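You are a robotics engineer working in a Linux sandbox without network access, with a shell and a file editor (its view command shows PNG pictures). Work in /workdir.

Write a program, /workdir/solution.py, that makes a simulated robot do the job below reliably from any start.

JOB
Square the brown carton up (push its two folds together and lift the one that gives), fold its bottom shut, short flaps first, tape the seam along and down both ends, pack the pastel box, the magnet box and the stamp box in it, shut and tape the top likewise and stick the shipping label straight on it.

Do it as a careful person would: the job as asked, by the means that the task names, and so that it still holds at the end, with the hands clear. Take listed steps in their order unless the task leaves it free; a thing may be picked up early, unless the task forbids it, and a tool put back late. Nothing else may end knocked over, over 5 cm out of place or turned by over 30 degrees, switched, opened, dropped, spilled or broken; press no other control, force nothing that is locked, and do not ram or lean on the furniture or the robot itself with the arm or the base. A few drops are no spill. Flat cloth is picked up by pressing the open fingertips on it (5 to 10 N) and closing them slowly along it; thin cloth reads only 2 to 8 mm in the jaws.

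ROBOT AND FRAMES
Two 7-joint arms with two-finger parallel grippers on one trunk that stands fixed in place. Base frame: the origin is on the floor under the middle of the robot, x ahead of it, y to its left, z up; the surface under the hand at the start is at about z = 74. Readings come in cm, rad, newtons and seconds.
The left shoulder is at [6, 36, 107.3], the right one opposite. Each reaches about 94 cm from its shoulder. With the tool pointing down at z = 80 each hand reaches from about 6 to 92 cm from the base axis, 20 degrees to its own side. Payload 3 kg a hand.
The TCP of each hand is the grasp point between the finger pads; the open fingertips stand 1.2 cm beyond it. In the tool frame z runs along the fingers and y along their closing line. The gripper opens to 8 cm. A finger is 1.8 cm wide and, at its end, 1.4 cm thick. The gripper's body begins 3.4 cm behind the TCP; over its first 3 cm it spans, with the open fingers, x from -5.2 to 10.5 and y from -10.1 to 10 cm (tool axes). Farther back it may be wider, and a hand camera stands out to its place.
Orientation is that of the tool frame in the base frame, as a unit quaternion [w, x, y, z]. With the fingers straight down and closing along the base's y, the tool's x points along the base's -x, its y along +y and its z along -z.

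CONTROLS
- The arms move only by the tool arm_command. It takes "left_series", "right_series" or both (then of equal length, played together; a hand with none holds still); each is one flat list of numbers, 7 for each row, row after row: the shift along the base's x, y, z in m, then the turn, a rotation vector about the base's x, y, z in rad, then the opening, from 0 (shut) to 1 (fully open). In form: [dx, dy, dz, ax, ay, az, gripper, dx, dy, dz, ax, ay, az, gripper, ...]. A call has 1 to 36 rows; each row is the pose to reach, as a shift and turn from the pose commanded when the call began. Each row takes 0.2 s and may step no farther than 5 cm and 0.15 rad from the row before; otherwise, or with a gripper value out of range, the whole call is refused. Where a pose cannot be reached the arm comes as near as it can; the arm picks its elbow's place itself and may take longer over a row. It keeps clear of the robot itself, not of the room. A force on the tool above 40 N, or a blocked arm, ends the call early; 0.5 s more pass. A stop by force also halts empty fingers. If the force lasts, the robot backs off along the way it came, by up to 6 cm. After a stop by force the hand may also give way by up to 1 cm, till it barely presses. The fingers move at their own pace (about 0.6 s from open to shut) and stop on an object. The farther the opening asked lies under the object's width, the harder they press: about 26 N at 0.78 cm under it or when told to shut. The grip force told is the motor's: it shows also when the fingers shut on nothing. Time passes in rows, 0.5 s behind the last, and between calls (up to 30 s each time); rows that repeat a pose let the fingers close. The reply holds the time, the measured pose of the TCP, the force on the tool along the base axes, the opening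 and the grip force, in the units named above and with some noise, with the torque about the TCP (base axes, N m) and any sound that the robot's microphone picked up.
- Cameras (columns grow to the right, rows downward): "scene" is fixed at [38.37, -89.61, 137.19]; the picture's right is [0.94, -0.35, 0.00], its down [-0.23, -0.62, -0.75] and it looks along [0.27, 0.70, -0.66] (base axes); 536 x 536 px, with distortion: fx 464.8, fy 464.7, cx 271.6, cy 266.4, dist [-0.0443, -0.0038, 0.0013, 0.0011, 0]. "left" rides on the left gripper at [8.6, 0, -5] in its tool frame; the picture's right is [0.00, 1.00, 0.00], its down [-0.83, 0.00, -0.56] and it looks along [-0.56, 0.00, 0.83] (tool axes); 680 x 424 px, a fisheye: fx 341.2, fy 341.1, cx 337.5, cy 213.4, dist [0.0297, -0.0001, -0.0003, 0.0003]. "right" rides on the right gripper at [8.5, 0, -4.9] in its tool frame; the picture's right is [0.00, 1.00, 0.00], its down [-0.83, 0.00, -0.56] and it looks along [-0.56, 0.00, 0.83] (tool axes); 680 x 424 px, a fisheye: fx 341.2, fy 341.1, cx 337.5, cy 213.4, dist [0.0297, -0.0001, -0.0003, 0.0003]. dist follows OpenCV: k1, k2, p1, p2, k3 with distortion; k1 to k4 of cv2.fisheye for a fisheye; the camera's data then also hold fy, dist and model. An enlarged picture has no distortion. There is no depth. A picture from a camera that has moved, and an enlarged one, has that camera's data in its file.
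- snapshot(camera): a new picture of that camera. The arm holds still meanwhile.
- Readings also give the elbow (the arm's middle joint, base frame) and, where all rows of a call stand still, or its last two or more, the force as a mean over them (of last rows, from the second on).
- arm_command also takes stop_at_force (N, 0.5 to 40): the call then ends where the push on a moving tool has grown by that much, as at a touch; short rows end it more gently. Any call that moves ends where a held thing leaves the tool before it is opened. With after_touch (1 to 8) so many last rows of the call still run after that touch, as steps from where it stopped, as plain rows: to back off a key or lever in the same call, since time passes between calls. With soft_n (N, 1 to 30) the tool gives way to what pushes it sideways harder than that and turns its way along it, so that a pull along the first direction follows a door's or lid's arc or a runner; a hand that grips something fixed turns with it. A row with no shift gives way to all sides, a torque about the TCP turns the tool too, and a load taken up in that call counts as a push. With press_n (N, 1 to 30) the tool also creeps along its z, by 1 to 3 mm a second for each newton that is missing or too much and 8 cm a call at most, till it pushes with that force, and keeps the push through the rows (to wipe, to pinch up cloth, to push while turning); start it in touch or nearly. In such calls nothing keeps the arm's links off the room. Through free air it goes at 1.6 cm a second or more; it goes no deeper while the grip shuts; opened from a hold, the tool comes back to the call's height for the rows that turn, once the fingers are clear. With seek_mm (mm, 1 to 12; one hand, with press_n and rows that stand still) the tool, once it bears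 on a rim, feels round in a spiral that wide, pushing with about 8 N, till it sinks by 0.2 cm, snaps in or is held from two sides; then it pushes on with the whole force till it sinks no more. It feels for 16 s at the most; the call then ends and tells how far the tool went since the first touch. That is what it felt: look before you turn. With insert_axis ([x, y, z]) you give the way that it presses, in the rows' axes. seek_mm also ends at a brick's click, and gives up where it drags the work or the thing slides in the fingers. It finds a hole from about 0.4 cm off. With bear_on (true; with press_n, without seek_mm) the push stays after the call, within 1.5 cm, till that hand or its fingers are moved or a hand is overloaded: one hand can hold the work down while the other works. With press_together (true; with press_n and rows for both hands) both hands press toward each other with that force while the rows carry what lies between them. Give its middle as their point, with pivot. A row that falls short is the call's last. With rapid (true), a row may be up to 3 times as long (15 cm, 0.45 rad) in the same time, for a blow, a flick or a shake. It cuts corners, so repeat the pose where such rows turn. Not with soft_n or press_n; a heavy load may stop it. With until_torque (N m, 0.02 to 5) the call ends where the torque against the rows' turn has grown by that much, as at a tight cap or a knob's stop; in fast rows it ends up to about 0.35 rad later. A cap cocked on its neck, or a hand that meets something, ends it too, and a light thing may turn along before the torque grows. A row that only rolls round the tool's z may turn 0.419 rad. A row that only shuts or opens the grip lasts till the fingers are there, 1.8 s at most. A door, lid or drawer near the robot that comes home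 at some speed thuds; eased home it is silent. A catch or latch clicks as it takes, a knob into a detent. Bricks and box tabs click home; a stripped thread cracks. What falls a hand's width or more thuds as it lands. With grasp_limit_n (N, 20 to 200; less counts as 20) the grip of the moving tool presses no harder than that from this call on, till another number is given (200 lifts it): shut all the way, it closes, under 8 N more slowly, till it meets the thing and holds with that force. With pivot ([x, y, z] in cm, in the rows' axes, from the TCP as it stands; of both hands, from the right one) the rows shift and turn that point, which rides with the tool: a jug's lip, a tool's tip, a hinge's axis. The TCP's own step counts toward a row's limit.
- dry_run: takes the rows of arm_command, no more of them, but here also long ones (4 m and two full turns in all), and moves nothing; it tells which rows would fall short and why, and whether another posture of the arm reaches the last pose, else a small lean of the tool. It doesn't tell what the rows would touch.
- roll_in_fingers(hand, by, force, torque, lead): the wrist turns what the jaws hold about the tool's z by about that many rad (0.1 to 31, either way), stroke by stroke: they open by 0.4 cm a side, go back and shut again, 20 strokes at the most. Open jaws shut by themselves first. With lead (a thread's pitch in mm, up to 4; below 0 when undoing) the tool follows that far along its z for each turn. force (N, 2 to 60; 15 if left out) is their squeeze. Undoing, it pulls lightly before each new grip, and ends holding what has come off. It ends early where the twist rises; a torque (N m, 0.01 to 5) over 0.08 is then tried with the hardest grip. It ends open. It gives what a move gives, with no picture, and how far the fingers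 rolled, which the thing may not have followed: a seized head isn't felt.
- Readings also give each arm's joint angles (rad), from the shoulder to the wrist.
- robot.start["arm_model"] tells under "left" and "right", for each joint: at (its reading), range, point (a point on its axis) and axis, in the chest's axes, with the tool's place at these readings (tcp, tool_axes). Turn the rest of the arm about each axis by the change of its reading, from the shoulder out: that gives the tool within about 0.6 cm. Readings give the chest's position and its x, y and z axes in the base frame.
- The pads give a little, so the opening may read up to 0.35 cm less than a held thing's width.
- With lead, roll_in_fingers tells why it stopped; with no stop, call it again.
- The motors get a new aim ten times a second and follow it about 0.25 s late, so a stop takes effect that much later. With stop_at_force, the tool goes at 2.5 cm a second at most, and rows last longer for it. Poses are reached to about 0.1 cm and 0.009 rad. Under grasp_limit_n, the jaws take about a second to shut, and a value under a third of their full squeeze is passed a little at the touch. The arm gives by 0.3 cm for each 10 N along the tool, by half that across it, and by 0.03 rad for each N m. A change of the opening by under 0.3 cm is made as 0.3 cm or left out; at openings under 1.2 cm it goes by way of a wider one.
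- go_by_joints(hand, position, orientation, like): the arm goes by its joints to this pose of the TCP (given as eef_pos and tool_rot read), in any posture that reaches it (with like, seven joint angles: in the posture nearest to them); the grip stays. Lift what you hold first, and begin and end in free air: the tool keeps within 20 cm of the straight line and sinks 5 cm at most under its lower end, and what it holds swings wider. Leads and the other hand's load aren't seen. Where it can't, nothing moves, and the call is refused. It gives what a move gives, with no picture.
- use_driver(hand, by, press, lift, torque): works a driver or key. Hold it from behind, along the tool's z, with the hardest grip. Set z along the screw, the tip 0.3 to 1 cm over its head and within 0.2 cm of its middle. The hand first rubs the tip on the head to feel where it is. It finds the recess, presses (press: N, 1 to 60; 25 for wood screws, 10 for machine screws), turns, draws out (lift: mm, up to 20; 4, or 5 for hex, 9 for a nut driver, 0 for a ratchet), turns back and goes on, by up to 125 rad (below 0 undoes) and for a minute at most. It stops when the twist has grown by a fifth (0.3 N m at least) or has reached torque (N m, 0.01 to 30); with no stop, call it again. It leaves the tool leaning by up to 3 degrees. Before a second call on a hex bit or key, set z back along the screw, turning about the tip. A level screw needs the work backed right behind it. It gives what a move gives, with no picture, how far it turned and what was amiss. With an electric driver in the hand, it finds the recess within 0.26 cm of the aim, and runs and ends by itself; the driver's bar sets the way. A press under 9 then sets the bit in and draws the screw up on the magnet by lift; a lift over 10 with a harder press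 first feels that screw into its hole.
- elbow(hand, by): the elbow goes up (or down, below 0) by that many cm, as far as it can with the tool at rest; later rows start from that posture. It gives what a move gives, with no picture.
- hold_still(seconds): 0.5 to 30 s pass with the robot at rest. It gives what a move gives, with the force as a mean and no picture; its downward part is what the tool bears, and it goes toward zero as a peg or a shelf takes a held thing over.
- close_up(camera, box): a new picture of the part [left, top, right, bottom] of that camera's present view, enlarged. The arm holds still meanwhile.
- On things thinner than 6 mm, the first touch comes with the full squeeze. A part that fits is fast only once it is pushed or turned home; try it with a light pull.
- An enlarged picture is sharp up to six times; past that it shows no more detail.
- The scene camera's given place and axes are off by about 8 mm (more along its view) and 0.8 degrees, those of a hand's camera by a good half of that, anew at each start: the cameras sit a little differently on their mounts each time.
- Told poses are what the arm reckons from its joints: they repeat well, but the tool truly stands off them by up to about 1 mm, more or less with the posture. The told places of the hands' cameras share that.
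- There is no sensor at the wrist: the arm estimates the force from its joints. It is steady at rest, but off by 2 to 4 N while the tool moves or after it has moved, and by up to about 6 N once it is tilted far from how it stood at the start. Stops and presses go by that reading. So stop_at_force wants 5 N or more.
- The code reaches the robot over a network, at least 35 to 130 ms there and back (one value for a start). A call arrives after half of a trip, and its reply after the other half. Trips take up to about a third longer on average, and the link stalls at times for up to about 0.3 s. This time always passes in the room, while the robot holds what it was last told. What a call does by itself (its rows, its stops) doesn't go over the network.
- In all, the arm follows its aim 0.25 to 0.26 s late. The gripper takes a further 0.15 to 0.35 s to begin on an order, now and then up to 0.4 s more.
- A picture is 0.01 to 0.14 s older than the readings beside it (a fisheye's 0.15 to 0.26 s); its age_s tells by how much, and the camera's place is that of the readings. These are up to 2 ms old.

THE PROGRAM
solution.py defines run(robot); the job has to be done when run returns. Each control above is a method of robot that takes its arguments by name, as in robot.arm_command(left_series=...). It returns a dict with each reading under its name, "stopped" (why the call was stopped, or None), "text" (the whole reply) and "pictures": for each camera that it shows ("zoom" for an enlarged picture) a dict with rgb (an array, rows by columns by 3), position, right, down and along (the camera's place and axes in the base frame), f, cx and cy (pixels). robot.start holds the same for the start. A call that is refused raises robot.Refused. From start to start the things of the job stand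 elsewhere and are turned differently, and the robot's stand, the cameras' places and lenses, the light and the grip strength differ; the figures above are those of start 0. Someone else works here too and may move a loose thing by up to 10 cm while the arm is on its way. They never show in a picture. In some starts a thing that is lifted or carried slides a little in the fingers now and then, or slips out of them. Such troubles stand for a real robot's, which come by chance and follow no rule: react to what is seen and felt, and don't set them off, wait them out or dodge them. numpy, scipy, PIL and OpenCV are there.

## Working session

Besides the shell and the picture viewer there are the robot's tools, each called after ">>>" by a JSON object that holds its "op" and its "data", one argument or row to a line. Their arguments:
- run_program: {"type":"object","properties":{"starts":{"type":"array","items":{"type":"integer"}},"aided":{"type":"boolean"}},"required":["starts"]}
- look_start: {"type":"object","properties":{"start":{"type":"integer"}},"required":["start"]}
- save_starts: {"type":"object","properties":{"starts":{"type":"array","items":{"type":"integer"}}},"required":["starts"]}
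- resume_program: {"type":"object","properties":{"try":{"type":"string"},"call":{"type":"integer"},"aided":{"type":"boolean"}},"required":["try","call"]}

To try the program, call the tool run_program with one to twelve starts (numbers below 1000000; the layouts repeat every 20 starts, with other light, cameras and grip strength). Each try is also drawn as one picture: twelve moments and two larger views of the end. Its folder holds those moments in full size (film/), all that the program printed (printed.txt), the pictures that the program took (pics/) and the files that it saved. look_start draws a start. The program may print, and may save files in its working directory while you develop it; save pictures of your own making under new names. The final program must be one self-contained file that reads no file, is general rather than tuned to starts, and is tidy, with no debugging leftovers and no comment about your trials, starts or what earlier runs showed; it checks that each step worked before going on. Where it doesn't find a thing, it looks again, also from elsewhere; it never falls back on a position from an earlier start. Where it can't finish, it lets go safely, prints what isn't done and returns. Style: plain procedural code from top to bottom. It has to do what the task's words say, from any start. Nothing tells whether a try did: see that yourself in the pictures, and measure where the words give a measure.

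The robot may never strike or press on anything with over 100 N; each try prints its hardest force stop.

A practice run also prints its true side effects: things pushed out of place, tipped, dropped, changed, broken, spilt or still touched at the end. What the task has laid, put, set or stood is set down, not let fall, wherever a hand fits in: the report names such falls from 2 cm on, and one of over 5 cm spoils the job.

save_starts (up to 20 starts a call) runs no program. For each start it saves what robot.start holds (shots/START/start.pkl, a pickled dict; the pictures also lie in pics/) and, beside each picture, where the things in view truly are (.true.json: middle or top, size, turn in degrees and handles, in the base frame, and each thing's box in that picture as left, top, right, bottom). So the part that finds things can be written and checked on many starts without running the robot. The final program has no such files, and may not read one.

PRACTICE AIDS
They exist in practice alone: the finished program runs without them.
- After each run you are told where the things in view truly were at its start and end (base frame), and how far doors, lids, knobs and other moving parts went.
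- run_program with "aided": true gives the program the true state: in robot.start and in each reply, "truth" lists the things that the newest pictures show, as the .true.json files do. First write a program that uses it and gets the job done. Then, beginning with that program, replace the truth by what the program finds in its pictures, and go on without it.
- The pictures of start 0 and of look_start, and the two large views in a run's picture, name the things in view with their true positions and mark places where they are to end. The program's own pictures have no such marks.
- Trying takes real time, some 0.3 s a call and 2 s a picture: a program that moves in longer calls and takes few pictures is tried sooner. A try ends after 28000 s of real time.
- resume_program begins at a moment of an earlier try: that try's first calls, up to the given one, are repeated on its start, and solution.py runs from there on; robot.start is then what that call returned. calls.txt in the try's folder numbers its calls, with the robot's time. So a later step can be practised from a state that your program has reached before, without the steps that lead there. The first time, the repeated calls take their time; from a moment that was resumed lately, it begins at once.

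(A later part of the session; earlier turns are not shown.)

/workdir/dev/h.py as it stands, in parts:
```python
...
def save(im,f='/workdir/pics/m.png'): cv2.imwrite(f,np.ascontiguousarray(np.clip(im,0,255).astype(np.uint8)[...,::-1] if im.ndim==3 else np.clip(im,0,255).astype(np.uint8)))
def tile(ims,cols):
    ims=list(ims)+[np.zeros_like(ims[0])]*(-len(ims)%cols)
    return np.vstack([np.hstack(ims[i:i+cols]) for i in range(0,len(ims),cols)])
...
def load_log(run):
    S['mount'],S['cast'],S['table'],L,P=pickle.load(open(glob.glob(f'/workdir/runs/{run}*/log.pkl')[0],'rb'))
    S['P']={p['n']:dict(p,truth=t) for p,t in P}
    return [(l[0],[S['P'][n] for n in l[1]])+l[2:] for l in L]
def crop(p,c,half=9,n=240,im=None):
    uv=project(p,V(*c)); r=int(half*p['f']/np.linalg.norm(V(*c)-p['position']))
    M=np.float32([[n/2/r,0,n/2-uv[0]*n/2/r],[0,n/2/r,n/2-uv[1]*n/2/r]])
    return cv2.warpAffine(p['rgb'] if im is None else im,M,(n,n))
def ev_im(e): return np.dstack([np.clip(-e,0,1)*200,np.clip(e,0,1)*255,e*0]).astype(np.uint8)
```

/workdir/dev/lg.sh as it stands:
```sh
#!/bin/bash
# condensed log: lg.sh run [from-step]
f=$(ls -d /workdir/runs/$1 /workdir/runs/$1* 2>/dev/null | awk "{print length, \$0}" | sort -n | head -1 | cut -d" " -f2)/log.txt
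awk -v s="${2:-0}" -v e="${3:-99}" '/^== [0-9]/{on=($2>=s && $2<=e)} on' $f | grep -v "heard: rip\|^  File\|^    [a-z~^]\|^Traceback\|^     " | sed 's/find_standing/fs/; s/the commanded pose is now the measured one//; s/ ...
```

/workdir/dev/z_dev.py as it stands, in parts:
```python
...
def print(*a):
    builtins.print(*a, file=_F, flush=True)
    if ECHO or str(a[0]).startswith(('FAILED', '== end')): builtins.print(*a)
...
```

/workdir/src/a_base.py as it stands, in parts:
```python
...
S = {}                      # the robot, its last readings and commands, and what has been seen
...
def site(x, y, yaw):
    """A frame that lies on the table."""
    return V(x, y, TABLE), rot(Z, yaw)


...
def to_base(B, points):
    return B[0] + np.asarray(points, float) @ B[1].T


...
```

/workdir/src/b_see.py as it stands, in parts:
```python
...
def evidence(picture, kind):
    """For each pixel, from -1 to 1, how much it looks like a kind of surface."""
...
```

>>> {"op": "run_program", "data": {
  "starts": [16,8,7,19],
  "aided": true
}}

```text
start 16: the program ran to its end; ended at 1025 s after 600 calls; force stops 0; side effects: none; picture: runs/065_start16/film.png
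truly, at the start (base frame, cm): brown carton middle [42.2, -21.8, 74.2], turned -7.0 degrees; pastel box middle [36.4, 0.9, 75.3], turned -51.0 degrees; brown carton inside top [41.6, -26.3, 81.8], turned -7.0 degrees; magnet box middle [47.5, 17.6, 75.6], turned 38.0 degrees; stamp box middle [50.7, 4.5, 75.8], turned -24.0 degrees; shipping label middle [60.1, 10.9, 81.5], turned -96.0 degrees; brown carton back bottom flap middle [56.0, -32.5, 75.1], turned to 0.0 degrees (shut 90.0, open 0.0); brown carton front bottom flap middle [41.1, -30.6, 74.2], turned to 0.0 degrees (shut 90.0, open 0.0); brown carton left bottom flap middle [37.7, -29.8, 74.8], turned to 0.0 degrees (shut 90.0, open 0.0); brown carton right bottom flap middle [59.5, -32.5, 74.4], turned to -0.0 degrees (shut 90.0, open 0.0); brown carton back wall middle [57.1, -23.7, 75.1], turned to 178.0 degrees (shut 90.0, open 0.0); brown carton left wall middle [38.7, -21.4, 74.8], turned to 2.0 degrees (shut 90.0, open 0.0); label feeder middle [62.7, 10.7, 77.7], turned -96.0 degrees; brown carton back top flap middle [58.2, -14.9, 75.1], turned to 0.0 degrees (shut 90.0, open 0.0); red tape gun middle [47.9, -55.6, 76.9], turned 10.0 degrees; brown carton front top flap middle [43.3, -13.0, 74.2], turned to 0.0 degrees (shut 90.0, open 0.0)
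truly, at the end (base frame, cm): brown carton middle [51.6, -16.0, 79.2], turned 1.0 degrees; shipping label middle [52.1, -20.2, 84.5], turned -87.0 degrees; brown carton front top flap middle [51.7, -19.8, 84.3], turned to 90.4 degrees (shut 90.0, open 0.0); brown carton back top flap middle [52.5, -27.5, 84.3], turned to 90.2 degrees (shut 90.0, open 0.0); brown carton back wall middle [52.6, -31.3, 79.2], turned to 92.6 degrees (shut 90.0, open 0.0); brown carton left top flap middle [44.7, -23.7, 83.5], turned to 96.0 degrees (shut 90.0, open 0.0); red tape gun middle [47.9, -55.2, 76.9], turned 10.0 degrees; brown carton right top flap middle [59.5, -23.6, 83.5], turned to 96.2 degrees (shut 90.0, open 0.0); label feeder middle [62.7, 10.7, 77.7], turned -96.0 degrees; brown carton left wall middle [40.9, -23.9, 79.2], turned to 87.4 degrees (shut 90.0, open 0.0); brown carton right wall middle [63.3, -23.4, 79.2], turned to 87.4 degrees (shut 90.0, open 0.0); carton leaflet middle [79.3, -31.2, 87.3], turned -92.0 degrees
truly, parts that move: brown carton back bottom flap turns from 90 (shut) to 0 (open) degrees: 0 at the start, -1.7 to 90.5 on the way, 90 at the end; brown carton front bottom flap turns from 90 (shut) to 0 (open) degrees: 0 at the start, -0.2 to 90.5 on the way, 90 at the end; brown carton left bottom flap turns from 90 (shut) to 0 (open) degrees: 0 at the start, -1.1 to 161.7 on the way, 92.7 at the end; brown carton right bottom flap turns from 90 (shut) to 0 (open) degrees: -0 at the start, -0.8 to 163.3 on the way, 93.4 at the end; brown carton back wall turns from 90 (shut) to 0 (open) degrees: 178 at the start, 71.6 to 178 on the way, 92.6 at the end; brown carton left wall turns from 90 (shut) to 0 (open) degrees: 2 at the start, 2 to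 108.4 on the way, 87.4 at the end; brown carton back top flap turns from 90 (shut) to 0 (open) degrees: 0 at the start, -122.6 to 90.5 on the way, 90.2 at the end; brown carton front top flap turns from 90 (shut) to 0 (open) degrees: 0 at the start, -125.5 to 90.5 on the way, 90.4 at the end
== end at call 599 t=1025

start 8: the program ran to its end; ended at 978 s after 606 calls; force stops 0; side effects: none; picture: runs/065_start8/film.png
truly, at the start (base frame, cm): brown carton middle [66.4, -23.8, 74.2], turned -80.0 degrees; pastel box middle [49.0, -0.8, 75.3], turned -114.0 degrees; brown carton inside top [62.0, -24.5, 81.8], turned -80.0 degrees; magnet box middle [82.3, -2.8, 75.6], turned -77.0 degrees; stamp box middle [66.1, -5.0, 75.8], turned -25.0 degrees; shipping label middle [68.6, 13.4, 81.5], turned -100.0 degrees; brown carton left bottom flap middle [57.4, -21.8, 74.8], turned to 0.0 degrees (shut 90.0, open 0.0); brown carton front bottom flap middle [57.6, -25.3, 74.2], turned to 0.0 degrees (shut 90.0, open 0.0); brown carton back bottom flap middle [60.2, -40.1, 75.1], turned to 0.0 degrees (shut 90.0, open 0.0); brown carton left wall middle [65.7, -20.3, 74.8], turned to 2.0 degrees (shut 90.0, open 0.0); brown carton right bottom flap middle [61.2, -43.5, 74.4], turned to -0.0 degrees (shut 90.0, open 0.0); brown carton back wall middle [69.0, -38.5, 75.1], turned to 178.0 degrees (shut 90.0, open 0.0); brown carton right wall middle [69.6, -42.0, 74.4], turned to 2.0 degrees (shut 90.0, open 0.0); brown carton left top flap middle [74.1, -18.8, 74.8], turned to 0.0 degrees (shut 90.0, open 0.0); brown carton front top flap middle [75.1, -22.2, 74.2], turned to 0.0 degrees (shut 90.0, open 0.0); brown carton back top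 flap middle [77.7, -37.0, 75.1], turned to 0.0 degrees (shut 90.0, open 0.0)
truly, at the end (base frame, cm): brown carton middle [50.2, -24.6, 79.2], turned 60.0 degrees; pastel box middle [57.4, -28.2, 75.7], turned 151.0 degrees; brown carton inside top [56.9, -28.5, 74.8], turned 60.0 degrees; magnet box middle [77.6, -3.6, 75.6], turned -91.0 degrees; stamp box middle [66.1, -4.6, 75.8], turned -27.0 degrees; shipping label middle [68.6, 13.4, 81.5], turned -100.0 degrees; brown carton left top flap middle [51.0, -38.8, 87.6], turned to -16.2 degrees (shut 90.0, open 0.0); brown carton back top flap middle [67.0, -33.5, 85.7], turned to -68.5 degrees (shut 90.0, open 0.0); brown carton front top flap middle [47.1, -22.9, 85.6], turned to -69.7 degrees (shut 90.0, open 0.0); brown carton left wall middle [51.5, -37.9, 79.2], turned to 87.5 degrees (shut 90.0, open 0.0); brown carton right top flap middle [63.1, -17.5, 87.6], turned to -16.1 degrees (shut 90.0, open 0.0); brown carton back wall middle [63.9, -31.7, 79.2], turned to 92.5 degrees (shut 90.0, open 0.0); brown carton left bottom flap middle [53.3, -34.5, 74.6], turned to 91.2 degrees (shut 90.0, open 0.0)
truly, parts that move: brown carton left bottom flap turns from 90 (shut) to 0 (open) degrees: 0 at the start, -0.7 to 159.1 on the way, 91.2 at the end; brown carton front bottom flap turns from 90 (shut) to 0 (open) degrees: 0 at the start, -0.4 to 90.4 on the way, 90.3 at the end; brown carton back bottom flap turns from 90 (shut) to 0 (open) degrees: 0 at the start, -1.9 to 90.5 on the way, 90 at the end; brown carton left wall turns from 90 (shut) to 0 (open) degrees: 2 at the start, 2 to 108.9 on the way, 87.5 at the end; brown carton right bottom flap turns from 90 (shut) to 0 (open) degrees: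 -0 at the start, -0.3 to 162.8 on the way, 93.1 at the end; brown carton back wall turns from 90 (shut) to 0 (open) degrees: 178 at the start, 71.1 to 178 on the way, 92.5 at the end; brown carton right wall turns from 90 (shut) to 0 (open) degrees: 2 at the start, 2 to 108.9 on the way, 87.5 at the end; brown carton left top flap turns from 90 (shut) to 0 (open) degrees: 0 at the start, -36.4 to 0 on the way, -16.2 at the end
FAILED at call 605 pack <run_path>.Failed: the magnet box could not be packed raise Failed('the %s could not be packed' % name)

start 7: the program ran to its end; ended at 347 s after 210 calls; force stops 0; side effects: none; picture: runs/065_start7/film.png
truly, at the start (base frame, cm): brown carton middle [57.1, -17.6, 74.2], turned -83.0 degrees; pastel box middle [62.3, -0.2, 75.3], turned -12.0 degrees; brown carton inside top [52.7, -18.1, 81.8], turned -83.0 degrees; magnet box middle [58.1, 22.9, 75.6], turned 68.0 degrees; stamp box middle [50.0, 12.1, 75.8], turned -159.0 degrees; shipping label middle [73.7, 6.7, 81.5], turned -95.0 degrees; brown carton back bottom flap middle [50.2, -33.5, 75.1], turned to 0.0 degrees (shut 90.0, open 0.0); brown carton back wall middle [59.0, -32.4, 75.1], turned to 178.0 degrees (shut 90.0, open 0.0); brown carton front bottom flap middle [48.3, -18.7, 74.2], turned to 0.0 degrees (shut 90.0, open 0.0); brown carton left bottom flap middle [48.3, -15.1, 74.8], turned to 0.0 degrees (shut 90.0, open 0.0); brown carton left wall middle [56.7, -14.1, 74.8], turned to 2.0 degrees (shut 90.0, open 0.0); brown carton right bottom flap middle [51.0, -37.0, 74.4], turned to -0.0 degrees (shut 90.0, open 0.0); brown carton right wall middle [59.4, -36.0, 74.4], turned to 2.0 degrees (shut 90.0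, open 0.0); brown carton back top flap middle [67.8, -31.4, 75.1], turned to 0.0 degrees (shut 90.0, open 0.0); brown carton front top flap middle [66.0, -16.5, 74.2], turned to 0.0 degrees (shut 90.0, open 0.0); brown carton left top flap middle [65.1, -13.0, 74.8], turned to 0.0 degrees (shut 90.0, open 0.0)
truly, at the end (base frame, cm): brown carton middle [54.5, -15.8, 86.6], turned -162.0 degrees; pastel box middle [62.3, 0.3, 75.3], turned -15.0 degrees; magnet box middle [58.1, 22.9, 75.6], turned 68.0 degrees; stamp box middle [50.0, 12.1, 75.8], turned -159.0 degrees; shipping label middle [73.7, 6.7, 81.5], turned -95.0 degrees; brown carton front bottom flap middle [55.4, -18.7, 94.0], turned to 53.4 degrees (shut 90.0, open 0.0); brown carton back bottom flap middle [57.6, -27.7, 94.0], turned to 53.3 degrees (shut 90.0, open 0.0); brown carton right bottom flap middle [49.5, -25.6, 90.9], turned to 96.4 degrees (shut 90.0, open 0.0); brown carton back wall middle [58.6, -30.6, 86.6], turned to 92.6 degrees (shut 90.0, open 0.0); brown carton left bottom flap middle [63.5, -20.8, 91.0], turned to 95.0 degrees (shut 90.0, open 0.0); brown carton right wall middle [45.9, -26.6, 86.6], turned to 87.4 degrees (shut 90.0, open 0.0); brown carton left wall middle [67.2, -19.8, 86.6], turned to 87.4 degrees (shut 90.0, open 0.0); brown carton front top flap middle [54.5, -15.9, 77.8], turned to 1.5 degrees (shut 90.0, open 0.0); brown carton back top flap middle [58.5, -30.5, 77.8], turned to 1.3 degrees (shut 90.0, open 0.0); red tape gun middle [64.9, -40.9, 76.9], turned -9.0 degrees; brown carton right top flap middle [45.9, -26.6, 78.2], turned to -0.0 degrees (shut 90.0, open 0.0)
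truly, parts that move: brown carton back bottom flap turns from 90 (shut) to 0 (open) degrees: 0 at the start, -1.7 to 90.5 on the way, 53.3 at the end; brown carton back wall turns from 90 (shut) to 0 (open) degrees: 178 at the start, 71 to 178 on the way, 92.6 at the end; brown carton front bottom flap turns from 90 (shut) to 0 (open) degrees: 0 at the start, 0 to 90.4 on the way, 53.4 at the end; brown carton left bottom flap turns from 90 (shut) to 0 (open) degrees: 0 at the start, -1.5 to 160 on the way, 95 at the end; brown carton left wall turns from 90 (shut) to 0 (open) degrees: 2 at the start, 2 to 109 on the way, 87.4 at the end; brown carton right bottom flap turns from 90 (shut) to 0 (open) degrees: -0 at the start, -0.3 to 162.4 on the way, 96.4 at the end; brown carton right wall turns from 90 (shut) to 0 (open) degrees: 2 at the start, 2 to 109 on the way, 87.4 at the end; brown carton back top flap turns from 90 (shut) to 0 (open) degrees: 0 at the start, 0 to 3.5 on the way, 1.3 at the end
FAILED at call 210 tape_bottom>seal>need <run_path>.Failed: the tape does not hold the flaps shut

start 19: the program ran to its end; ended at 419 s after 254 calls; force stops 1, the hardest at 40 N; side effects: none; picture: runs/065_start19/film.png
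truly, at the start (base frame, cm): brown carton middle [58.3, -21.7, 74.2], turned -52.0 degrees; pastel box middle [58.0, 13.3, 75.3], turned -16.0 degrees; brown carton inside top [54.8, -24.4, 81.8], turned -52.0 degrees; magnet box middle [53.3, -1.8, 75.6], turned 17.0 degrees; stamp box middle [80.0, -11.6, 75.8], turned 124.0 degrees; shipping label middle [77.4, 8.8, 81.5], turned -97.0 degrees; label feeder middle [79.9, 8.5, 77.7], turned -97.0 degrees; brown carton front bottom flap middle [51.3, -27.1, 74.2], turned to 0.0 degrees (shut 90.0, open 0.0); brown carton back bottom flap middle [60.5, -38.9, 75.1], turned to 0.0 degrees (shut 90.0, open 0.0); brown carton left bottom flap middle [49.4, -24.1, 74.8], turned to 0.0 degrees (shut 90.0, open 0.0); brown carton left top flap middle [62.9, -13.7, 74.8], turned to 0.0 degrees (shut 90.0, open 0.0); brown carton right bottom flap middle [62.9, -41.5, 74.4], turned to -0.0 degrees (shut 90.0, open 0.0); brown carton back wall middle [67.5, -33.5, 75.1], turned to 178.0 degrees (shut 90.0, open 0.0); brown carton left wall middle [56.2, -18.9, 74.8], turned to 2.0 degrees (shut 90.0, open 0.0); brown carton front top flap middle [65.3, -16.2, 74.2], turned to 0.0 degrees (shut 90.0, open 0.0); red tape gun middle [62.9, -60.6, 76.9], turned 10.0 degrees
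truly, at the end (base frame, cm): brown carton middle [54.9, -15.8, 86.6], turned -162.0 degrees; pastel box middle [58.0, 13.3, 75.3], turned -16.0 degrees; magnet box middle [53.3, -1.8, 75.6], turned 16.0 degrees; stamp box middle [80.0, -11.6, 75.8], turned 124.0 degrees; shipping label middle [77.4, 8.8, 81.5], turned -97.0 degrees; brown carton front bottom flap middle [55.9, -18.8, 94.0], turned to 53.3 degrees (shut 90.0, open 0.0); brown carton back bottom flap middle [58.0, -27.8, 94.0], turned to 53.3 degrees (shut 90.0, open 0.0); brown carton right bottom flap middle [49.9, -25.6, 90.8], turned to 97.3 degrees (shut 90.0, open 0.0); brown carton back wall middle [59.0, -30.7, 86.6], turned to 92.6 degrees (shut 90.0, open 0.0); brown carton left bottom flap middle [63.9, -20.9, 91.1], turned to 93.8 degrees (shut 90.0, open 0.0); brown carton right wall middle [46.3, -26.7, 86.6], turned to 87.4 degrees (shut 90.0, open 0.0); brown carton left wall middle [67.6, -19.9, 86.6], turned to 87.4 degrees (shut 90.0, open 0.0); brown carton front top flap middle [55.0, -15.9, 77.8], turned to 1.7 degrees (shut 90.0, open 0.0); brown carton back top flap middle [58.9, -30.6, 77.8], turned to 1.2 degrees (shut 90.0, open 0.0); brown carton right top flap middle [46.3, -26.6, 78.2], turned to -0.0 degrees (shut 90.0, open 0.0); red tape gun middle [60.7, -62.8, 76.9], turned 7.0 degrees
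truly, parts that move: brown carton front bottom flap turns from 90 (shut) to 0 (open) degrees: 0 at the start, -0.1 to 90.4 on the way, 53.3 at the end; brown carton back bottom flap turns from 90 (shut) to 0 (open) degrees: 0 at the start, -1.8 to 90.5 on the way, 53.3 at the end; brown carton left bottom flap turns from 90 (shut) to 0 (open) degrees: 0 at the start, 0 to 158 on the way, 93.8 at the end; brown carton left top flap turns from 90 (shut) to 0 (open) degrees: 0 at the start, 0 to 0 on the way, 0 at the end; brown carton right bottom flap turns from 90 (shut) to 0 (open) degrees: -0 at the start, -0.7 to 163.8 on the way, 97.3 at the end; brown carton back wall turns from 90 (shut) to 0 (open) degrees: 178 at the start, 70.8 to 178 on the way, 92.6 at the end; brown carton left wall turns from 90 (shut) to 0 (open) degrees: 2 at the start, 2 to 109.2 on the way, 87.4 at the end; brown carton front top flap turns from 90 (shut) to 0 (open) degrees: 0 at the start, -2.2 to 1.7 on the way, 1.7 at the end
FAILED at call 254 tape_bottom>seal>need <run_path>.Failed: the tape does not hold the flaps shut
```

```bash
cd /workdir; dev/lg.sh 065_start7 5 | cut -c1-190; dev/lg.sh 065_start19 1 | cut -c1-190; dev/lg.sh 065_start8 7 | cut -c1-170 | head -40
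```

```text
== 5 tape_bottom at call 146 t=236
  #167 find_gun: red ta [62.9,-55.4,9.9]
   #173 MOVED red tape g [62.9,-55.6,76.9]>[62.8,-55.4,80] yaw 10>10 tilt 0
   #174 MOVED red tape g [62.8,-55.4,80]>[62.8,-55.4,101] yaw 10>10 tilt 2
   #175 arm_co R[67.2,-43.1,111]F[1,1,-1]w0 heard: thud | stopped in row 10 (right hand): the held thing left the tool; 
   #198 MOVED red tape g [62.8,-55.4,101]>[64.9,-40.9,76.9] yaw 10>-9 tilt 0
  #210 fs: [56.6,-23,18][90,54,53,75,78] fill 0.96 err [0.1,0.2,-0.1] b:53,53,95,96 t:2,1,?,? th87,
FAILED at call 210 tape_bottom>seal>need <run_path>.Failed: the tape does not hold the flaps shut 
<run_path>.Failed: the tape does not hold the flaps shut

== 1 open_carton at call 24 t=28
  #31 find_lying: [62.9,-27.6,38.1,2.1] fill 0.99 err [0,0,0.1] th2
  #31 best_place: [58,-29,-2]
  #45 find_lying: [59,-27.4,21.4,2.2] fill 0.99 err [0.1,-0,0.4] th2,2
  #45 best_place: [57,-29,0]
  #60 find_lying: [57.5,-28.7,14.2,2] fill 0.99 err [0.1,-0.1,0.2] th2,2
  #60 best_place: [56,-29,-4]
  #74 find_lying: [57,-28.4,10.5,1.8] fill 0.99 err [0.1,-0.1,0.5] th2,2
  #74 best_place: [57,-28,-2]
  #89 find_lying: [57.2,-28,4.2,1.8] fill 0.99 err [0,-0,0.2] th2,2
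  #89 best_place: [57,-28,-2]
  #103 find_lying: [57.1,-28.8,4.2,60.8] fill 0.99
== 2 stand_up at call 103 t=159
  #103 best_place: [57,-25,80]
== 3 square_up at call 113 t=181
  #121 fs: [57.1,-24.6,80.6][65,-2,-1,-1,-5] fill 0.98 err [-0,0,0.4] b:0,-0,0,0 t:0,?,0,-0 th66,
  #139 fs: [57,-24.6,81.1][87,1,-0,-2,-5] fill 0.98 err [-0,0,-0.3] b:0,-0,0,-0 t:?,?,0,-0 th89,
  #139 best_place: [57,-24,60]
  #155 fs: [56.9,-24,60.5][88,-3,-2,-1,-4] fill 0.99 err [0.1,-0.1,0.4] b:0,-0,0,-1 t:0,?,0,-0 th90,
  #155 best_place: [57,-23,60]
== 4 fold_bottom at call 155 t=242
  #173 fs: [57.1,-24,59.5][90,-0,0,90,80] fill 0.98 err [0.2,-0.1,-0.6] b:0,-0,94,98 t:0,?,0,-0 th89,
  #173 best_slide: [57,-23,18]
  #190 fs: [56.9,-23.1,18.3][90,3,-0,90,80] fill 0.98 err [0.2,-0,-0.3] b:1,1,94,98 t:1,1,?,-0 th88,
== 5 tape_bottom at call 190 t=303
  #211 find_gun: red ta [63,-60.6,10]
   #217 MOVED red tape g [62.9,-60.6,76.9]>[62.9,-60.6,79.9] yaw 10>10 tilt 0
   #218 MOVED red tape g [62.9,-60.6,79.9]>[60.7,-63,76.9] yaw 10>8 tilt 0
   #218 arm_co R[58.8,-63.1,89.5]F[-2,2,-1]w0 stopped in row 5 (right hand): the held thing left the tool; 
   #242 arm_co R[58.9,-63.1,80.6]F[-4,1,4]w0 stopped in row 25 (right hand): the force on the tool passed its limit at 40 N 
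  #254 fs: [57.1,-23.4,18][90,53,53,64,76] fill 0.97 err [0.2,-0.1,0.4] b:53,53,94,97 t:2,1,0,-0 th87,
FAILED at call 254 tape_bottom>seal>need <run_path>.Failed: the tape does not hold the flaps shut 
<run_path>.Failed: the tape does not hold the flaps shut

== 7 open_top at call 248 t=421
  #248 best_slide: [57,-28,62]
   #255 arm_co L[47,-22.5,96.1]F[-2,-1,0]w8.0R[67.8,-33.7,96.8]F[-3,-2,-3]w8 left hand OOR: row 3 (row 3: the arm would meet the other arm; short by 0.7 cm and 0 rad)
   #256 arm_co L[47,-22.5,96.3]F[-2,-1,1]w8.0R[67.8,-33.8,100.8]F[-1,-3,-4]w8 left hand OOR: row 1 (row 1: the arm would meet the other arm; short by 3.7 cm and 0 rad)
  #264 fs: [57.3,-28.4,62.7][90,1,2,1,-1] fill 0.98 err [0.1,0.2,0.8] b:?,?,92,93 t:1,1,0,-0 th88,
  #272 find_box: magnet [82.2,-2.5,104] err [-0,0.3,1] z75.6 tilt0
   #278 MOVED magnet box [82.3,-2.8,75.6]>[77.5,-2.8,75.6] yaw -77>-83 tilt 0
  #288 fs: [57.3,-28.3,62.5][90,2,2,1,-2] fill 0.97 err [0.1,0.3,0.6] b:?,?,92,93 t:1,1,0,-0 th88,
   #299 REFUSED go_by_joints it found no way there; nothing moved
  #315 fs: [57.2,-28,61][90,-67,-63,-16,-15] fill 0.97 err [0.1,0.1,0.9] b:?,?,91,93 t:-70,-68,-16,-16 th88,
== 8 pack at call 315 t=542
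  #320 find_box: pastel [49.1,-0.8,66] err [0.1,0.1,0] z75.3 tilt0
   #324 MOVED pastel box [49,-0.8,75.3]>[49.1,-0.8,78.3] yaw -114>-114 tilt 0
  #326 fs: [57.2,-27.7,61][90,-70,-67,-17,-27] fill 0.99 err [0.1,0.4,0.9] b:90,90,?,93 t:-70,-68,-16,-16 th88,
   #327 MOVED pastel box [49.1,-0.8,78.3]>[57.4,-28.2,96.6] yaw -114>151 tilt 1
   #328 MOVED pastel box [57.4,-28.2,96.6]>[57.4,-28.2,78.7] yaw 151>151 tilt 0
   #329 MOVED pastel box [57.4,-28.2,78.7]>[57.4,-28.1,76.2] yaw 151>151 tilt 0
   #330 MOVED pastel box [57.4,-28.1,76.2]>[57.4,-28.2,75.7] yaw 151>151 tilt 0
  #339 fs: [57.2,-27.9,61][90,-67,-64,-16,-16] fill 0.82 err [0.1,0.2,0.9] b:?,?,91,93 t:-70,-68,-16,-16 th88,
  #339 find_box: pastel [57.4,-28,152] err [0,0.2,1] z75.7 tilt0
  #345 find_box: magnet [77.4,-2.6,98] err [0,0.2,1] z75.6 tilt0
   #349 MOVED magnet box [77.5,-2.8,75.6]>[77.4,-2.7,78.6] yaw -83>-83 tilt 0
  #351 fs: [57.2,-27.8,61][90,-69,-66,-17,-27] fill 0.90 err [0.1,0.4,0.9] b:90,90,?,93 t:-70,-68,-16,-16 th88,
   #352 MOVED magnet box [77.4,-2.7,78.6]>[75.4,-5.1,96.2] yaw -83>-111 tilt 0
   #352 arm_co L[75.5,-4.9,97.9]F[-2,0,0]w5 left hand OOR: row 11 (row 11: the arm is stretched; short by 0.4 cm and 0.052 rad)
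   #353 MOVED magnet box [75.4,-5.1,96.2]>[77.4,-2.7,96.2] yaw -111>-83 tilt 0
   #354 MOVED magnet box [77.4,-2.7,96.2]>[77.4,-2.7,78] yaw -83>-83 tilt 0
   #355 MOVED magnet box [77.4,-2.7,78]>[77.4,-2.7,75.6] yaw -83>-83 tilt 0
  #365 fs: [57.2,-27.9,61][90,-67,-64,-16,-18] fill 0.81 err [0.1,0.2,0.9] b:?,?,91,93 t:-70,-68,-16,-16 th88,
  #365 find_box: magnet box NOT FOUND
  #373 find_box: magnet [77.6,-2.5,99] err [0.1,0.2,2] z75.6 tilt0
  #380 find_box: magnet [77.5,-2.6,97.2] err [0,0.1,0.2] z75.6 tilt0
   #381 MOVED magnet box [77.4,-2.7,75.6]>[78.1,-7.4,75.6] yaw -83>-83 tilt 0
   #382 MOVED magnet box [78.1,-7.4,75.6]>[78.6,-11.4,75.6] yaw -83>-83 tilt 0
  #393 find_box: magnet box NOT FOUND
  #399 find_box: magnet box NOT FOUND
  #407 find_box: magnet box NOT FOUND
  #413 find_box: magnet [78.4,-11.2,97] err [-0.2,0.2,0] z75.6 tilt0
   #421 MOVED magnet box [78.6,-11.4,75.6]>[77.7,-3.6,75.6] yaw -83>-90 tilt 0
   #423 arm_co R[76.2,-3.8,102]F[1,-1,-2]w1.6 right hand OOR: row 6 (row 6: the arm would meet the other arm; short by 3.5 cm and 0 rad)
```

```bash
cd /workdir; dev/lg.sh 065_start8 8 | cut -c1-150 | sed -n 32,70p; grep -c . runs/065_start16/log.txt; dev/lg.sh 065_start16 | grep -v MOVED | cut -c1-150
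```

```text
  #437 find_box: magnet [77.7,-3.4,90.2] err [0,0.2,0.2] z75.6 tilt0
   #441 MOVED magnet box [77.7,-3.6,75.6]>[77.7,-3.5,78.6] yaw -90>-90 tilt 0
  #443 fs: [57.2,-27.9,61][90,-68,-65,-16,-26] fill 0.89 err [0.1,0.2,0.9] b:90,90,?,93 t:-70,-68,-16,-16 th88,
   #444 MOVED magnet box [77.7,-3.5,78.6]>[76.7,-4.4,96.2] yaw -90>-102 tilt 0
   #444 arm_co L[76.7,-4.3,97.9]F[-1,-1,0]w5 left hand OOR: row 9 (row 9: the arm is stretched; short by 0.7 cm and 0.105 rad)
   #445 MOVED magnet box [76.7,-4.4,96.2]>[77.7,-3.6,96.3] yaw -102>-90 tilt 0
   #446 MOVED magnet box [77.7,-3.6,96.3]>[77.7,-3.5,78] yaw -90>-90 tilt 0
   #447 MOVED magnet box [77.7,-3.5,78]>[77.7,-3.6,75.6] yaw -90>-90 tilt 0
   #450 arm_co L[75.5,-2.2,107.2]F[-1,-1,1]w6.2 left hand OOR: row 3 (row 3: joint 4, 7 at its end ; short by 2.5 cm and 0 rad)
  #457 fs: [57.2,-27.9,60.7][90,-67,-65,-16,-16] fill 0.82 err [0.1,0.2,0.6] b:?,?,91,93 t:-70,-68,-16,-16 th88,
  #457 find_box: magnet box NOT FOUND
  #465 find_box: magnet [77.9,-3.4,89.8] err [0.2,0.2,-0.2] z75.6 tilt0
  #472 find_box: magnet [77.8,-3.5,89.8] err [0,0.1,-0.2] z75.6 tilt0
   #476 MOVED magnet box [77.7,-3.6,75.6]>[77.7,-3.6,78.5] yaw -90>-90 tilt 0
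  #478 fs: [57.2,-27.9,61.2][90,-69,-65,-20,-26] fill 0.89 err [0.1,0.2,1.1] b:90,90,?,93 t:-70,-68,-16,-16 th88,
   #479 MOVED magnet box [77.7,-3.6,78.5]>[76.6,-4.5,96.2] yaw -90>-103 tilt 0
   #479 arm_co L[76.6,-4.4,97.9]F[0,0,-1]w5 left hand OOR: row 9 (row 9: the arm is stretched; short by 0.6 cm and 0.105 rad)
   #480 MOVED magnet box [76.6,-4.5,96.2]>[77.7,-3.7,96.2] yaw -103>-91 tilt 0
   #481 MOVED magnet box [77.7,-3.7,96.2]>[77.7,-3.6,78] yaw -91>-91 tilt 0
   #482 MOVED magnet box [77.7,-3.6,78]>[77.6,-3.7,75.6] yaw -91>-91 tilt 0
  #492 fs: [57.2,-28,60.7][90,-68,-64,-17,-16] fill 0.82 err [0.1,0.1,0.6] b:?,?,91,93 t:-70,-68,-16,-16 th88,
  #492 find_box: magnet box NOT FOUND
  #500 find_box: magnet [77.8,-3.4,87.8] err [0,0.3,-1.2] z75.6 tilt0
  #507 find_box: magnet [77.7,-3.5,90] err [-0,0.2,1] z75.6 tilt0
   #511 MOVED magnet box [77.6,-3.7,75.6]>[77.7,-3.7,78.6] yaw -91>-91 tilt 0
  #513 fs: [57.2,-27.8,61.2][90,-69,-65,-23,-21] fill 0.90 err [0.1,0.3,1.1] b:90,90,?,93 t:-70,-68,-16,-16 th88,
   #514 MOVED magnet box [77.7,-3.7,78.6]>[76.6,-4.6,96.3] yaw -91>-103 tilt 0
   #514 arm_co L[76.7,-4.4,98]F[-2,0,0]w5 left hand OOR: row 9 (row 9: the arm is stretched; short by 0.7 cm and 0.105 rad)
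   #515 MOVED magnet box [76.6,-4.6,96.3]>[77.7,-3.7,96.2] yaw -103>-90 tilt 0
   #516 MOVED magnet box [77.7,-3.7,96.2]>[77.6,-3.7,77.9] yaw -90>-90 tilt 0
   #517 MOVED magnet box [77.6,-3.7,77.9]>[77.7,-3.7,75.6] yaw -90>-90 tilt 0
  #527 fs: [57.2,-28,61.2][90,-67,-65,-16,-16] fill 0.82 err [0.1,0.1,1.1] b:?,?,91,93 t:-70,-68,-16,-16 th88,
  #527 find_box: magnet box NOT FOUND
  #535 find_box: magnet [77.9,-3.5,91] err [0.2,0.2,1] z75.6 tilt0
  #542 find_box: magnet [77.7,-3.6,90] err [-0,0.1,0] z75.6 tilt0
   #546 MOVED magnet box [77.7,-3.7,75.6]>[77.7,-3.7,78.5] yaw -90>-90 tilt 0
  #548 fs: [57.2,-27.8,61.2][90,-68,-65,-18,-27] fill 0.90 err [0.1,0.4,1.1] b:90,90,?,93 t:-70,-68,-16,-16 th88,
   #549 MOVED magnet box [77.7,-3.7,78.5]>[76.6,-4.5,96.1] yaw -90>-103 tilt 0
   #549 arm_co L[76.6,-4.5,98]F[1,0,0]w5 left hand OOR: row 9 (row 9: the arm is stretched; short by 0.7 cm and 0.105 rad)
148
== 0 survey at call 0 t=0
  #23 find_gun: red ta [47.9,-55.2,10.4] err [0,0.4,0.4] z76.9 tilt0
  #23 find_label: shippi [60.1,10.9,-6] err [0,-0,0] z81.5 tilt0
  #23 find_box: pastel [36.5,0.8,129.2] err [0.1,-0.1,0.2] z75.3 tilt0
  #23 find_box: magnet [47.5,17.6,38] err [-0,0,0] z75.6 tilt0
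  #23 find_box: stamp  [50.7,4.5,156] err [-0,-0,0] z75.8 tilt0
== 1 open_carton at call 23 t=27
  #30 find_lying: [49.7,-22.6,83.2,2.1] fill 0.99 err [0,0.1,0.2] th2
  #30 best_place: [54,-25,0]
  #47 find_lying: [54,-24.8,10.9,1.8] fill 0.97 err [-0.1,0.1,-0.1] th2,2
  #47 best_place: [54,-25,0]
  #65 find_lying: [53.7,-24.9,0.2,1.2] fill 0.98 err [0,0.1,0.2] th2,2
  #65 best_place: [54,-25,0]
  #79 find_lying: [53.8,-25.1,0.6,60] fill 0.98 err [0.2,-0.2,0.6] th59,
== 2 stand_up at call 79 t=129
  #79 best_place: [56,-24,80]
== 3 square_up at call 89 t=152
  #97 fs: [55.8,-24.1,80.5][65,1,-3,-4,-1] fill 0.98 err [-0.2,0.2,0.2] b:0,-1,0,-0 t:?,?,0,0 th67,
  #115 fs: [55.7,-24.5,81][85,1,-1,-3,-2] fill 0.97 err [-0,0.1,0.2] b:-0,-0,-1,-0 t:?,?,0,0 th88,
  #115 best_place: [55,-23,58]
  #133 fs: [54.7,-23.5,59.2][88,-1,0,-5,-3] fill 0.98 err [0.1,0.1,0.7] b:0,0,-1,-1 t:?,?,0,0 th91,
  #133 best_place: [55,-24,58]
== 4 fold_bottom at call 133 t=219
  #151 fs: [54.9,-23.4,59.1][90,1,2,90,90] fill 0.97 err [0.1,0.1,0.3] b:0,0,96,97 t:?,?,0,0 th90,
  #151 best_slide: [54,-24,18]
  #168 fs: [53.8,-24.2,18.5][90,2,3,90,90] fill 0.97 err [0.2,0,-0.2] b:1,1,96,97 t:-1,1,?,? th87,
== 5 tape_bottom at call 168 t=282
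  #188 find_gun: red ta [47.9,-55.4,10.1]
   #216 arm_co R[32.9,-31.2,122.5]F[0,-2,-6]w2.2 heard: snap
  #230 fs: [54.3,-24.2,18.7][90,92,95,90,90] fill 0.95 err [0.2,0.1,-0.6] b:90,90,96,97 t:-0,1,?,? th87,
== 6 turn_over at call 230 t=395
  #230 best_slide: [54,-22,-12]
  #244 fs: [53,-22.1,-12.8][90,64,86,80,90] fill 0.95 err [0.1,-0,-0.7] b:90,90,96,97 t:0,1,?,? th87,
  #268 fs: [53,-21.9,-11.8][90,0,0,0,2] fill 0.96 err [-0.1,0,2.1] b:?,90,?,? t:0,0,0,0 th88,
== 7 open_top at call 268 t=464
  #268 best_slide: [53,-24,52]
  #286 fs: [52.5,-24,52.5][90,2,1,-1,0] fill 0.98 err [-0,-0,0.2] b:?,?,93,? t:1,1,0,0 th88,
  #294 find_box: stamp  [50.8,4.5,156] err [0,-0,0] z75.8 tilt0
  #310 fs: [52.5,-24,52.5][90,2,2,-0,-1] fill 0.98 err [-0,-0,0.2] b:?,?,93,? t:1,1,0,0 th88,
   #320 REFUSED go_by_joints it found no way there; nothing moved
  #336 fs: [52.4,-23.8,50.8][90,-70,-66,-15,-17] fill 0.97 err [0,-0,0.5] b:?,?,93,? t:-70,-69,-17,-17 th88,
== 8 pack at call 336 t=586
  #342 find_box: pastel [36.6,1,132.2] err [-0,-0.1,0.2] z75.3 tilt0
  #348 fs: [52.4,-23.6,50.8][90,-72,-68,-15,-20] fill 0.98 err [0,0.2,0.5] b:90,?,93,94 t:-70,-69,-17,-17 th88,
  #362 fs: [52.4,-23.8,51][90,-70,-65,-16,-16] fill 0.84 err [0,-0,0.8] b:?,?,93,? t:-70,-69,-17,-17 th88,
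  #362 find_box: pastel [52.7,-23.7,139.5] err [-0,0.1,-1.5] z75.7 tilt0
  #368 find_box: magnet [47.4,17.6,38] err [-0.1,-0,0] z75.6 tilt0
  #374 fs: [52.4,-23.6,50.4][90,-70,-68,-14,-19] fill 0.86 err [0,0.1,0.1] b:?,?,93,94 t:-70,-69,-17,-17 th88,
  #387 fs: [52.4,-23.8,50.9][90,-70,-65,-15,-14] fill 0.82 err [0,-0,0.6] b:?,?,93,? t:-70,-69,-17,-17 th88,
  #387 find_box: magnet [52.9,-24.1,141] err [0.1,-0.2,0] z78.6 tilt0
  #393 find_box: stamp  [48.7,4.5,155.2] err [-0.1,-0,-0.8] z75.8 tilt0
  #399 fs: [52.3,-23.5,50.9][90,-71,-69,-12,-16] fill 0.83 err [-0.1,0.3,0.6] b:90,90,?,94 t:-70,-69,-17,-17 th88,
  #412 fs: [52.4,-23.8,50.9][90,-70,-66,-16,-12] fill 0.76 err [-0,-0,0.6] b:?,?,93,? t:-70,-69,-17,-17 th88,
  #412 find_box: stamp  [52.9,-23.5,141.8] err [0.1,0.4,0.8] z82 tilt0
== 9 fold_top at call 412 t=703
  #430 fs: [52.4,-23.8,50.1][90,-70,-65,75,90] fill 0.81 err [-0,-0,-0.1] b:?,?,93,? t:-70,-69,96,96 th88,
  #447 fs: [52.4,-23.8,49.6][90,32,36,90,90] fill 0.94 err [-0,0,-0.6] b:?,?,93,? t:31,35,96,96 th88,
  #447 best_slide: [52,-24,26]
  #463 fs: [52.3,-23.8,27][90,31,34,90,90] fill 0.98 err [0,0.1,1] b:?,?,93,? t:31,35,96,96 th87,
== 10 tape_top at call 463 t=797
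  #484 find_gun: red ta [47.9,-55.1,10.4]
   #513 arm_co R[32.8,-33.7,115.1]F[0,-2,-6]w2.2 heard: snap
  #527 fs: [52.4,-24,27][90,85,86,90,76] fill 0.98 err [0,-0.1,1] b:?,?,93,? t:90,90,96,96 th87,
== 11 stick_label at call 527 t=912
  #527 best_slide: [53,-24,0]
  #542 fs: [52.9,-23.7,1.3][90,85,80,90,90] fill 0.97 err [0.1,0.1,1.3] b:90,90,?,? t:90,90,96,96 th87
  #547 find_label: shippi [60,10.9,-6] err [-0.1,0,0] z81.5 tilt0
  #569 fs: [52,-23.6,2.2][90,81,79,90,90] fill 0.63 err [-0.1,0,0.5] b:90,?,?,? t:90,90,96,96 th87,
  #569 find_sheet: shippi [52,-20.1,3.6] err [-0.1,0.1,0.6] z84.6 tilt2
  #599 fs: [52.1,-23.6,2.8][90,90,81,90,90] fill 0.63 err [-0,0,1.1] b:90,?,?,? t:90,90,96,96 th87,
  #599 find_sheet: shippi [52.1,-20.1,3] err [-0,0.1,0] z84.5 tilt0
== end at call 599 t=1025
```

View /workdir/runs/065_start16/film.png

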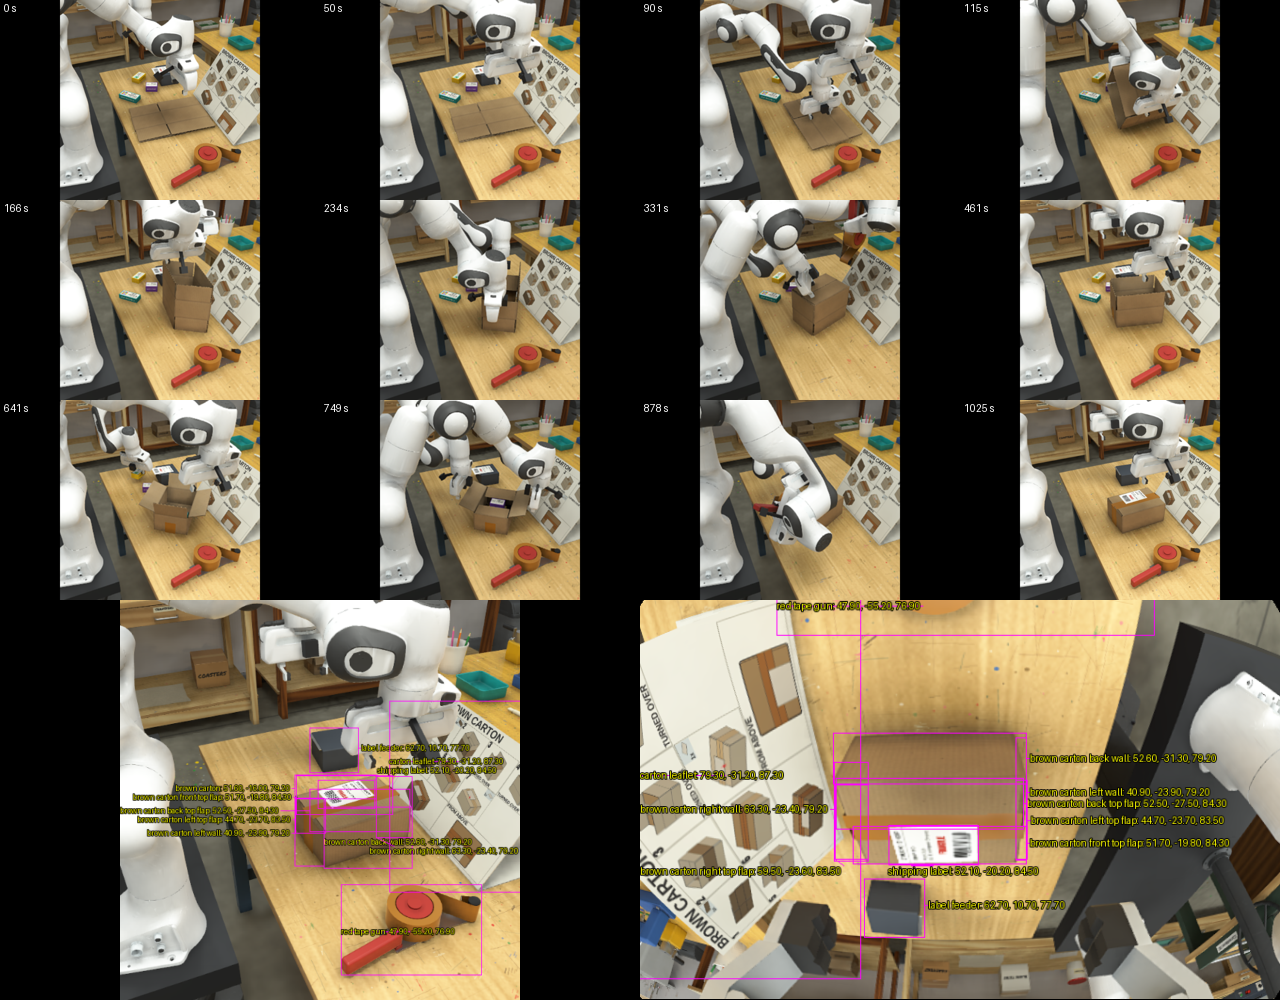

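```bash
cd /workdir; cat > dev/w1.py <<'EOF'
exec(open('dev/h.py').read())
load_log('065_start16')
ims=[]
for n,p in S['P'].items():
    if p['opening']<3: print(n,p['hand'],p['opening'],{k:(t['centre'],t['yaw'],t['tilt']) for k,t in p['truth'].items() if 'gun' in k or 'shipp' in k}); ims.append(cv2.resize(p['rgb'],(476,297)))
save(tile(ims[:2]+ims[-1:]+[cv2.resize(S['P'][188]['rgb'],(476,297))],2))
print([t for k,t in S['P'][188]['truth'].items() if 'gun' in k])
EOF
python3 dev/w1.py
```

```text
193 right 2.18 {'shipping label': ([60.1, 10.9, 81.5], -96.0, 0), 'red tape gun': ([47.8, -55.3, 76.9], 10.0, 0)}
198 right 2.18 {'shipping label': ([60.1, 10.9, 81.5], -96.0, 0), 'red tape gun': ([72.5, -18.0, 114.4], 22.0, 90)}
489 right 2.18 {'shipping label': ([60.1, 10.9, 81.5], -96.0, 0), 'red tape gun': ([47.8, -55.2, 76.9], 10.0, 0)}
494 right 2.18 {'shipping label': ([60.1, 10.9, 81.5], -96.0, 0), 'red tape gun': ([70.0, -14.8, 107.0], 28.0, 90)}
557 left 0.02 {'shipping label': ([50.1, 12.0, 94.2], -96.0, 49), 'red tape gun': ([47.9, -55.2, 76.9], 10.0, 0)}
[]
```

View /workdir/pics/m.png

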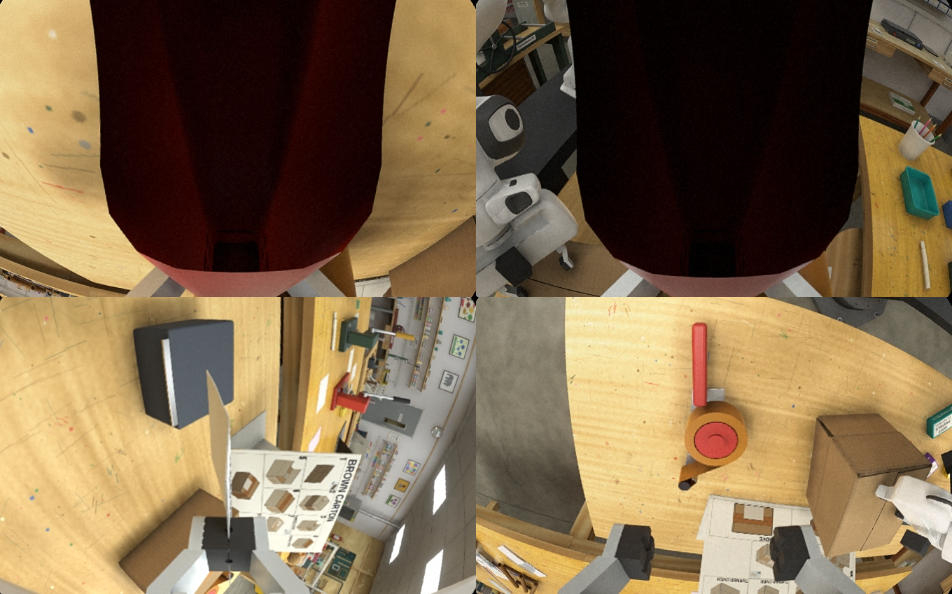

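```bash
cd /workdir; cat > dev/w2.py <<'EOF'
exec(open('dev/h.py').read())
ims=[]
for run,ns in (('065_start16',(230,527)),('061_start3',(213,)),('065_start8',(0,)),('061_start1',(0,))):
    L=load_log(run)
    fs=[l for l in L if l[0]=='find_standing' and len(l[1])==2 and min(l[2][2])==90]
    for l in [fs[0]]+([fs[2]] if len(fs)>2 and run=='065_start16' else []):
        q=l[4][0]; top=l[2][1]; B=site(*q[:3]); print(run,l[1][0]['n'],np.round(q),top)
        row=[]
        for p in l[1]:
            c=to_base(B,Z*(top-3)); row+=[crop(p,c,17,200),crop(p,c,17,200,ev_im(evidence(p,'tape')))]
        ims+=row
save(tile(ims,4))
EOF
python3 dev/w2.py
```

```text
065_start16 228 [ 54. -24.  19.  90.  92.  95.  90.  90.] 17.88
065_start16 525 [ 52. -24.  27.  90.  85.  86.  90.  76.] 10.5
061_start3 211 [ 58. -23.  20.  90.  95.  81.  90.  85.] 17.88
065_start8 208 [ 57. -24.  17.  90.  85. 110.  75.  84.] 17.88
061_start1 207 [ 59. -22.  20.  90.  82.  92.  88.  90.] 17.88
```

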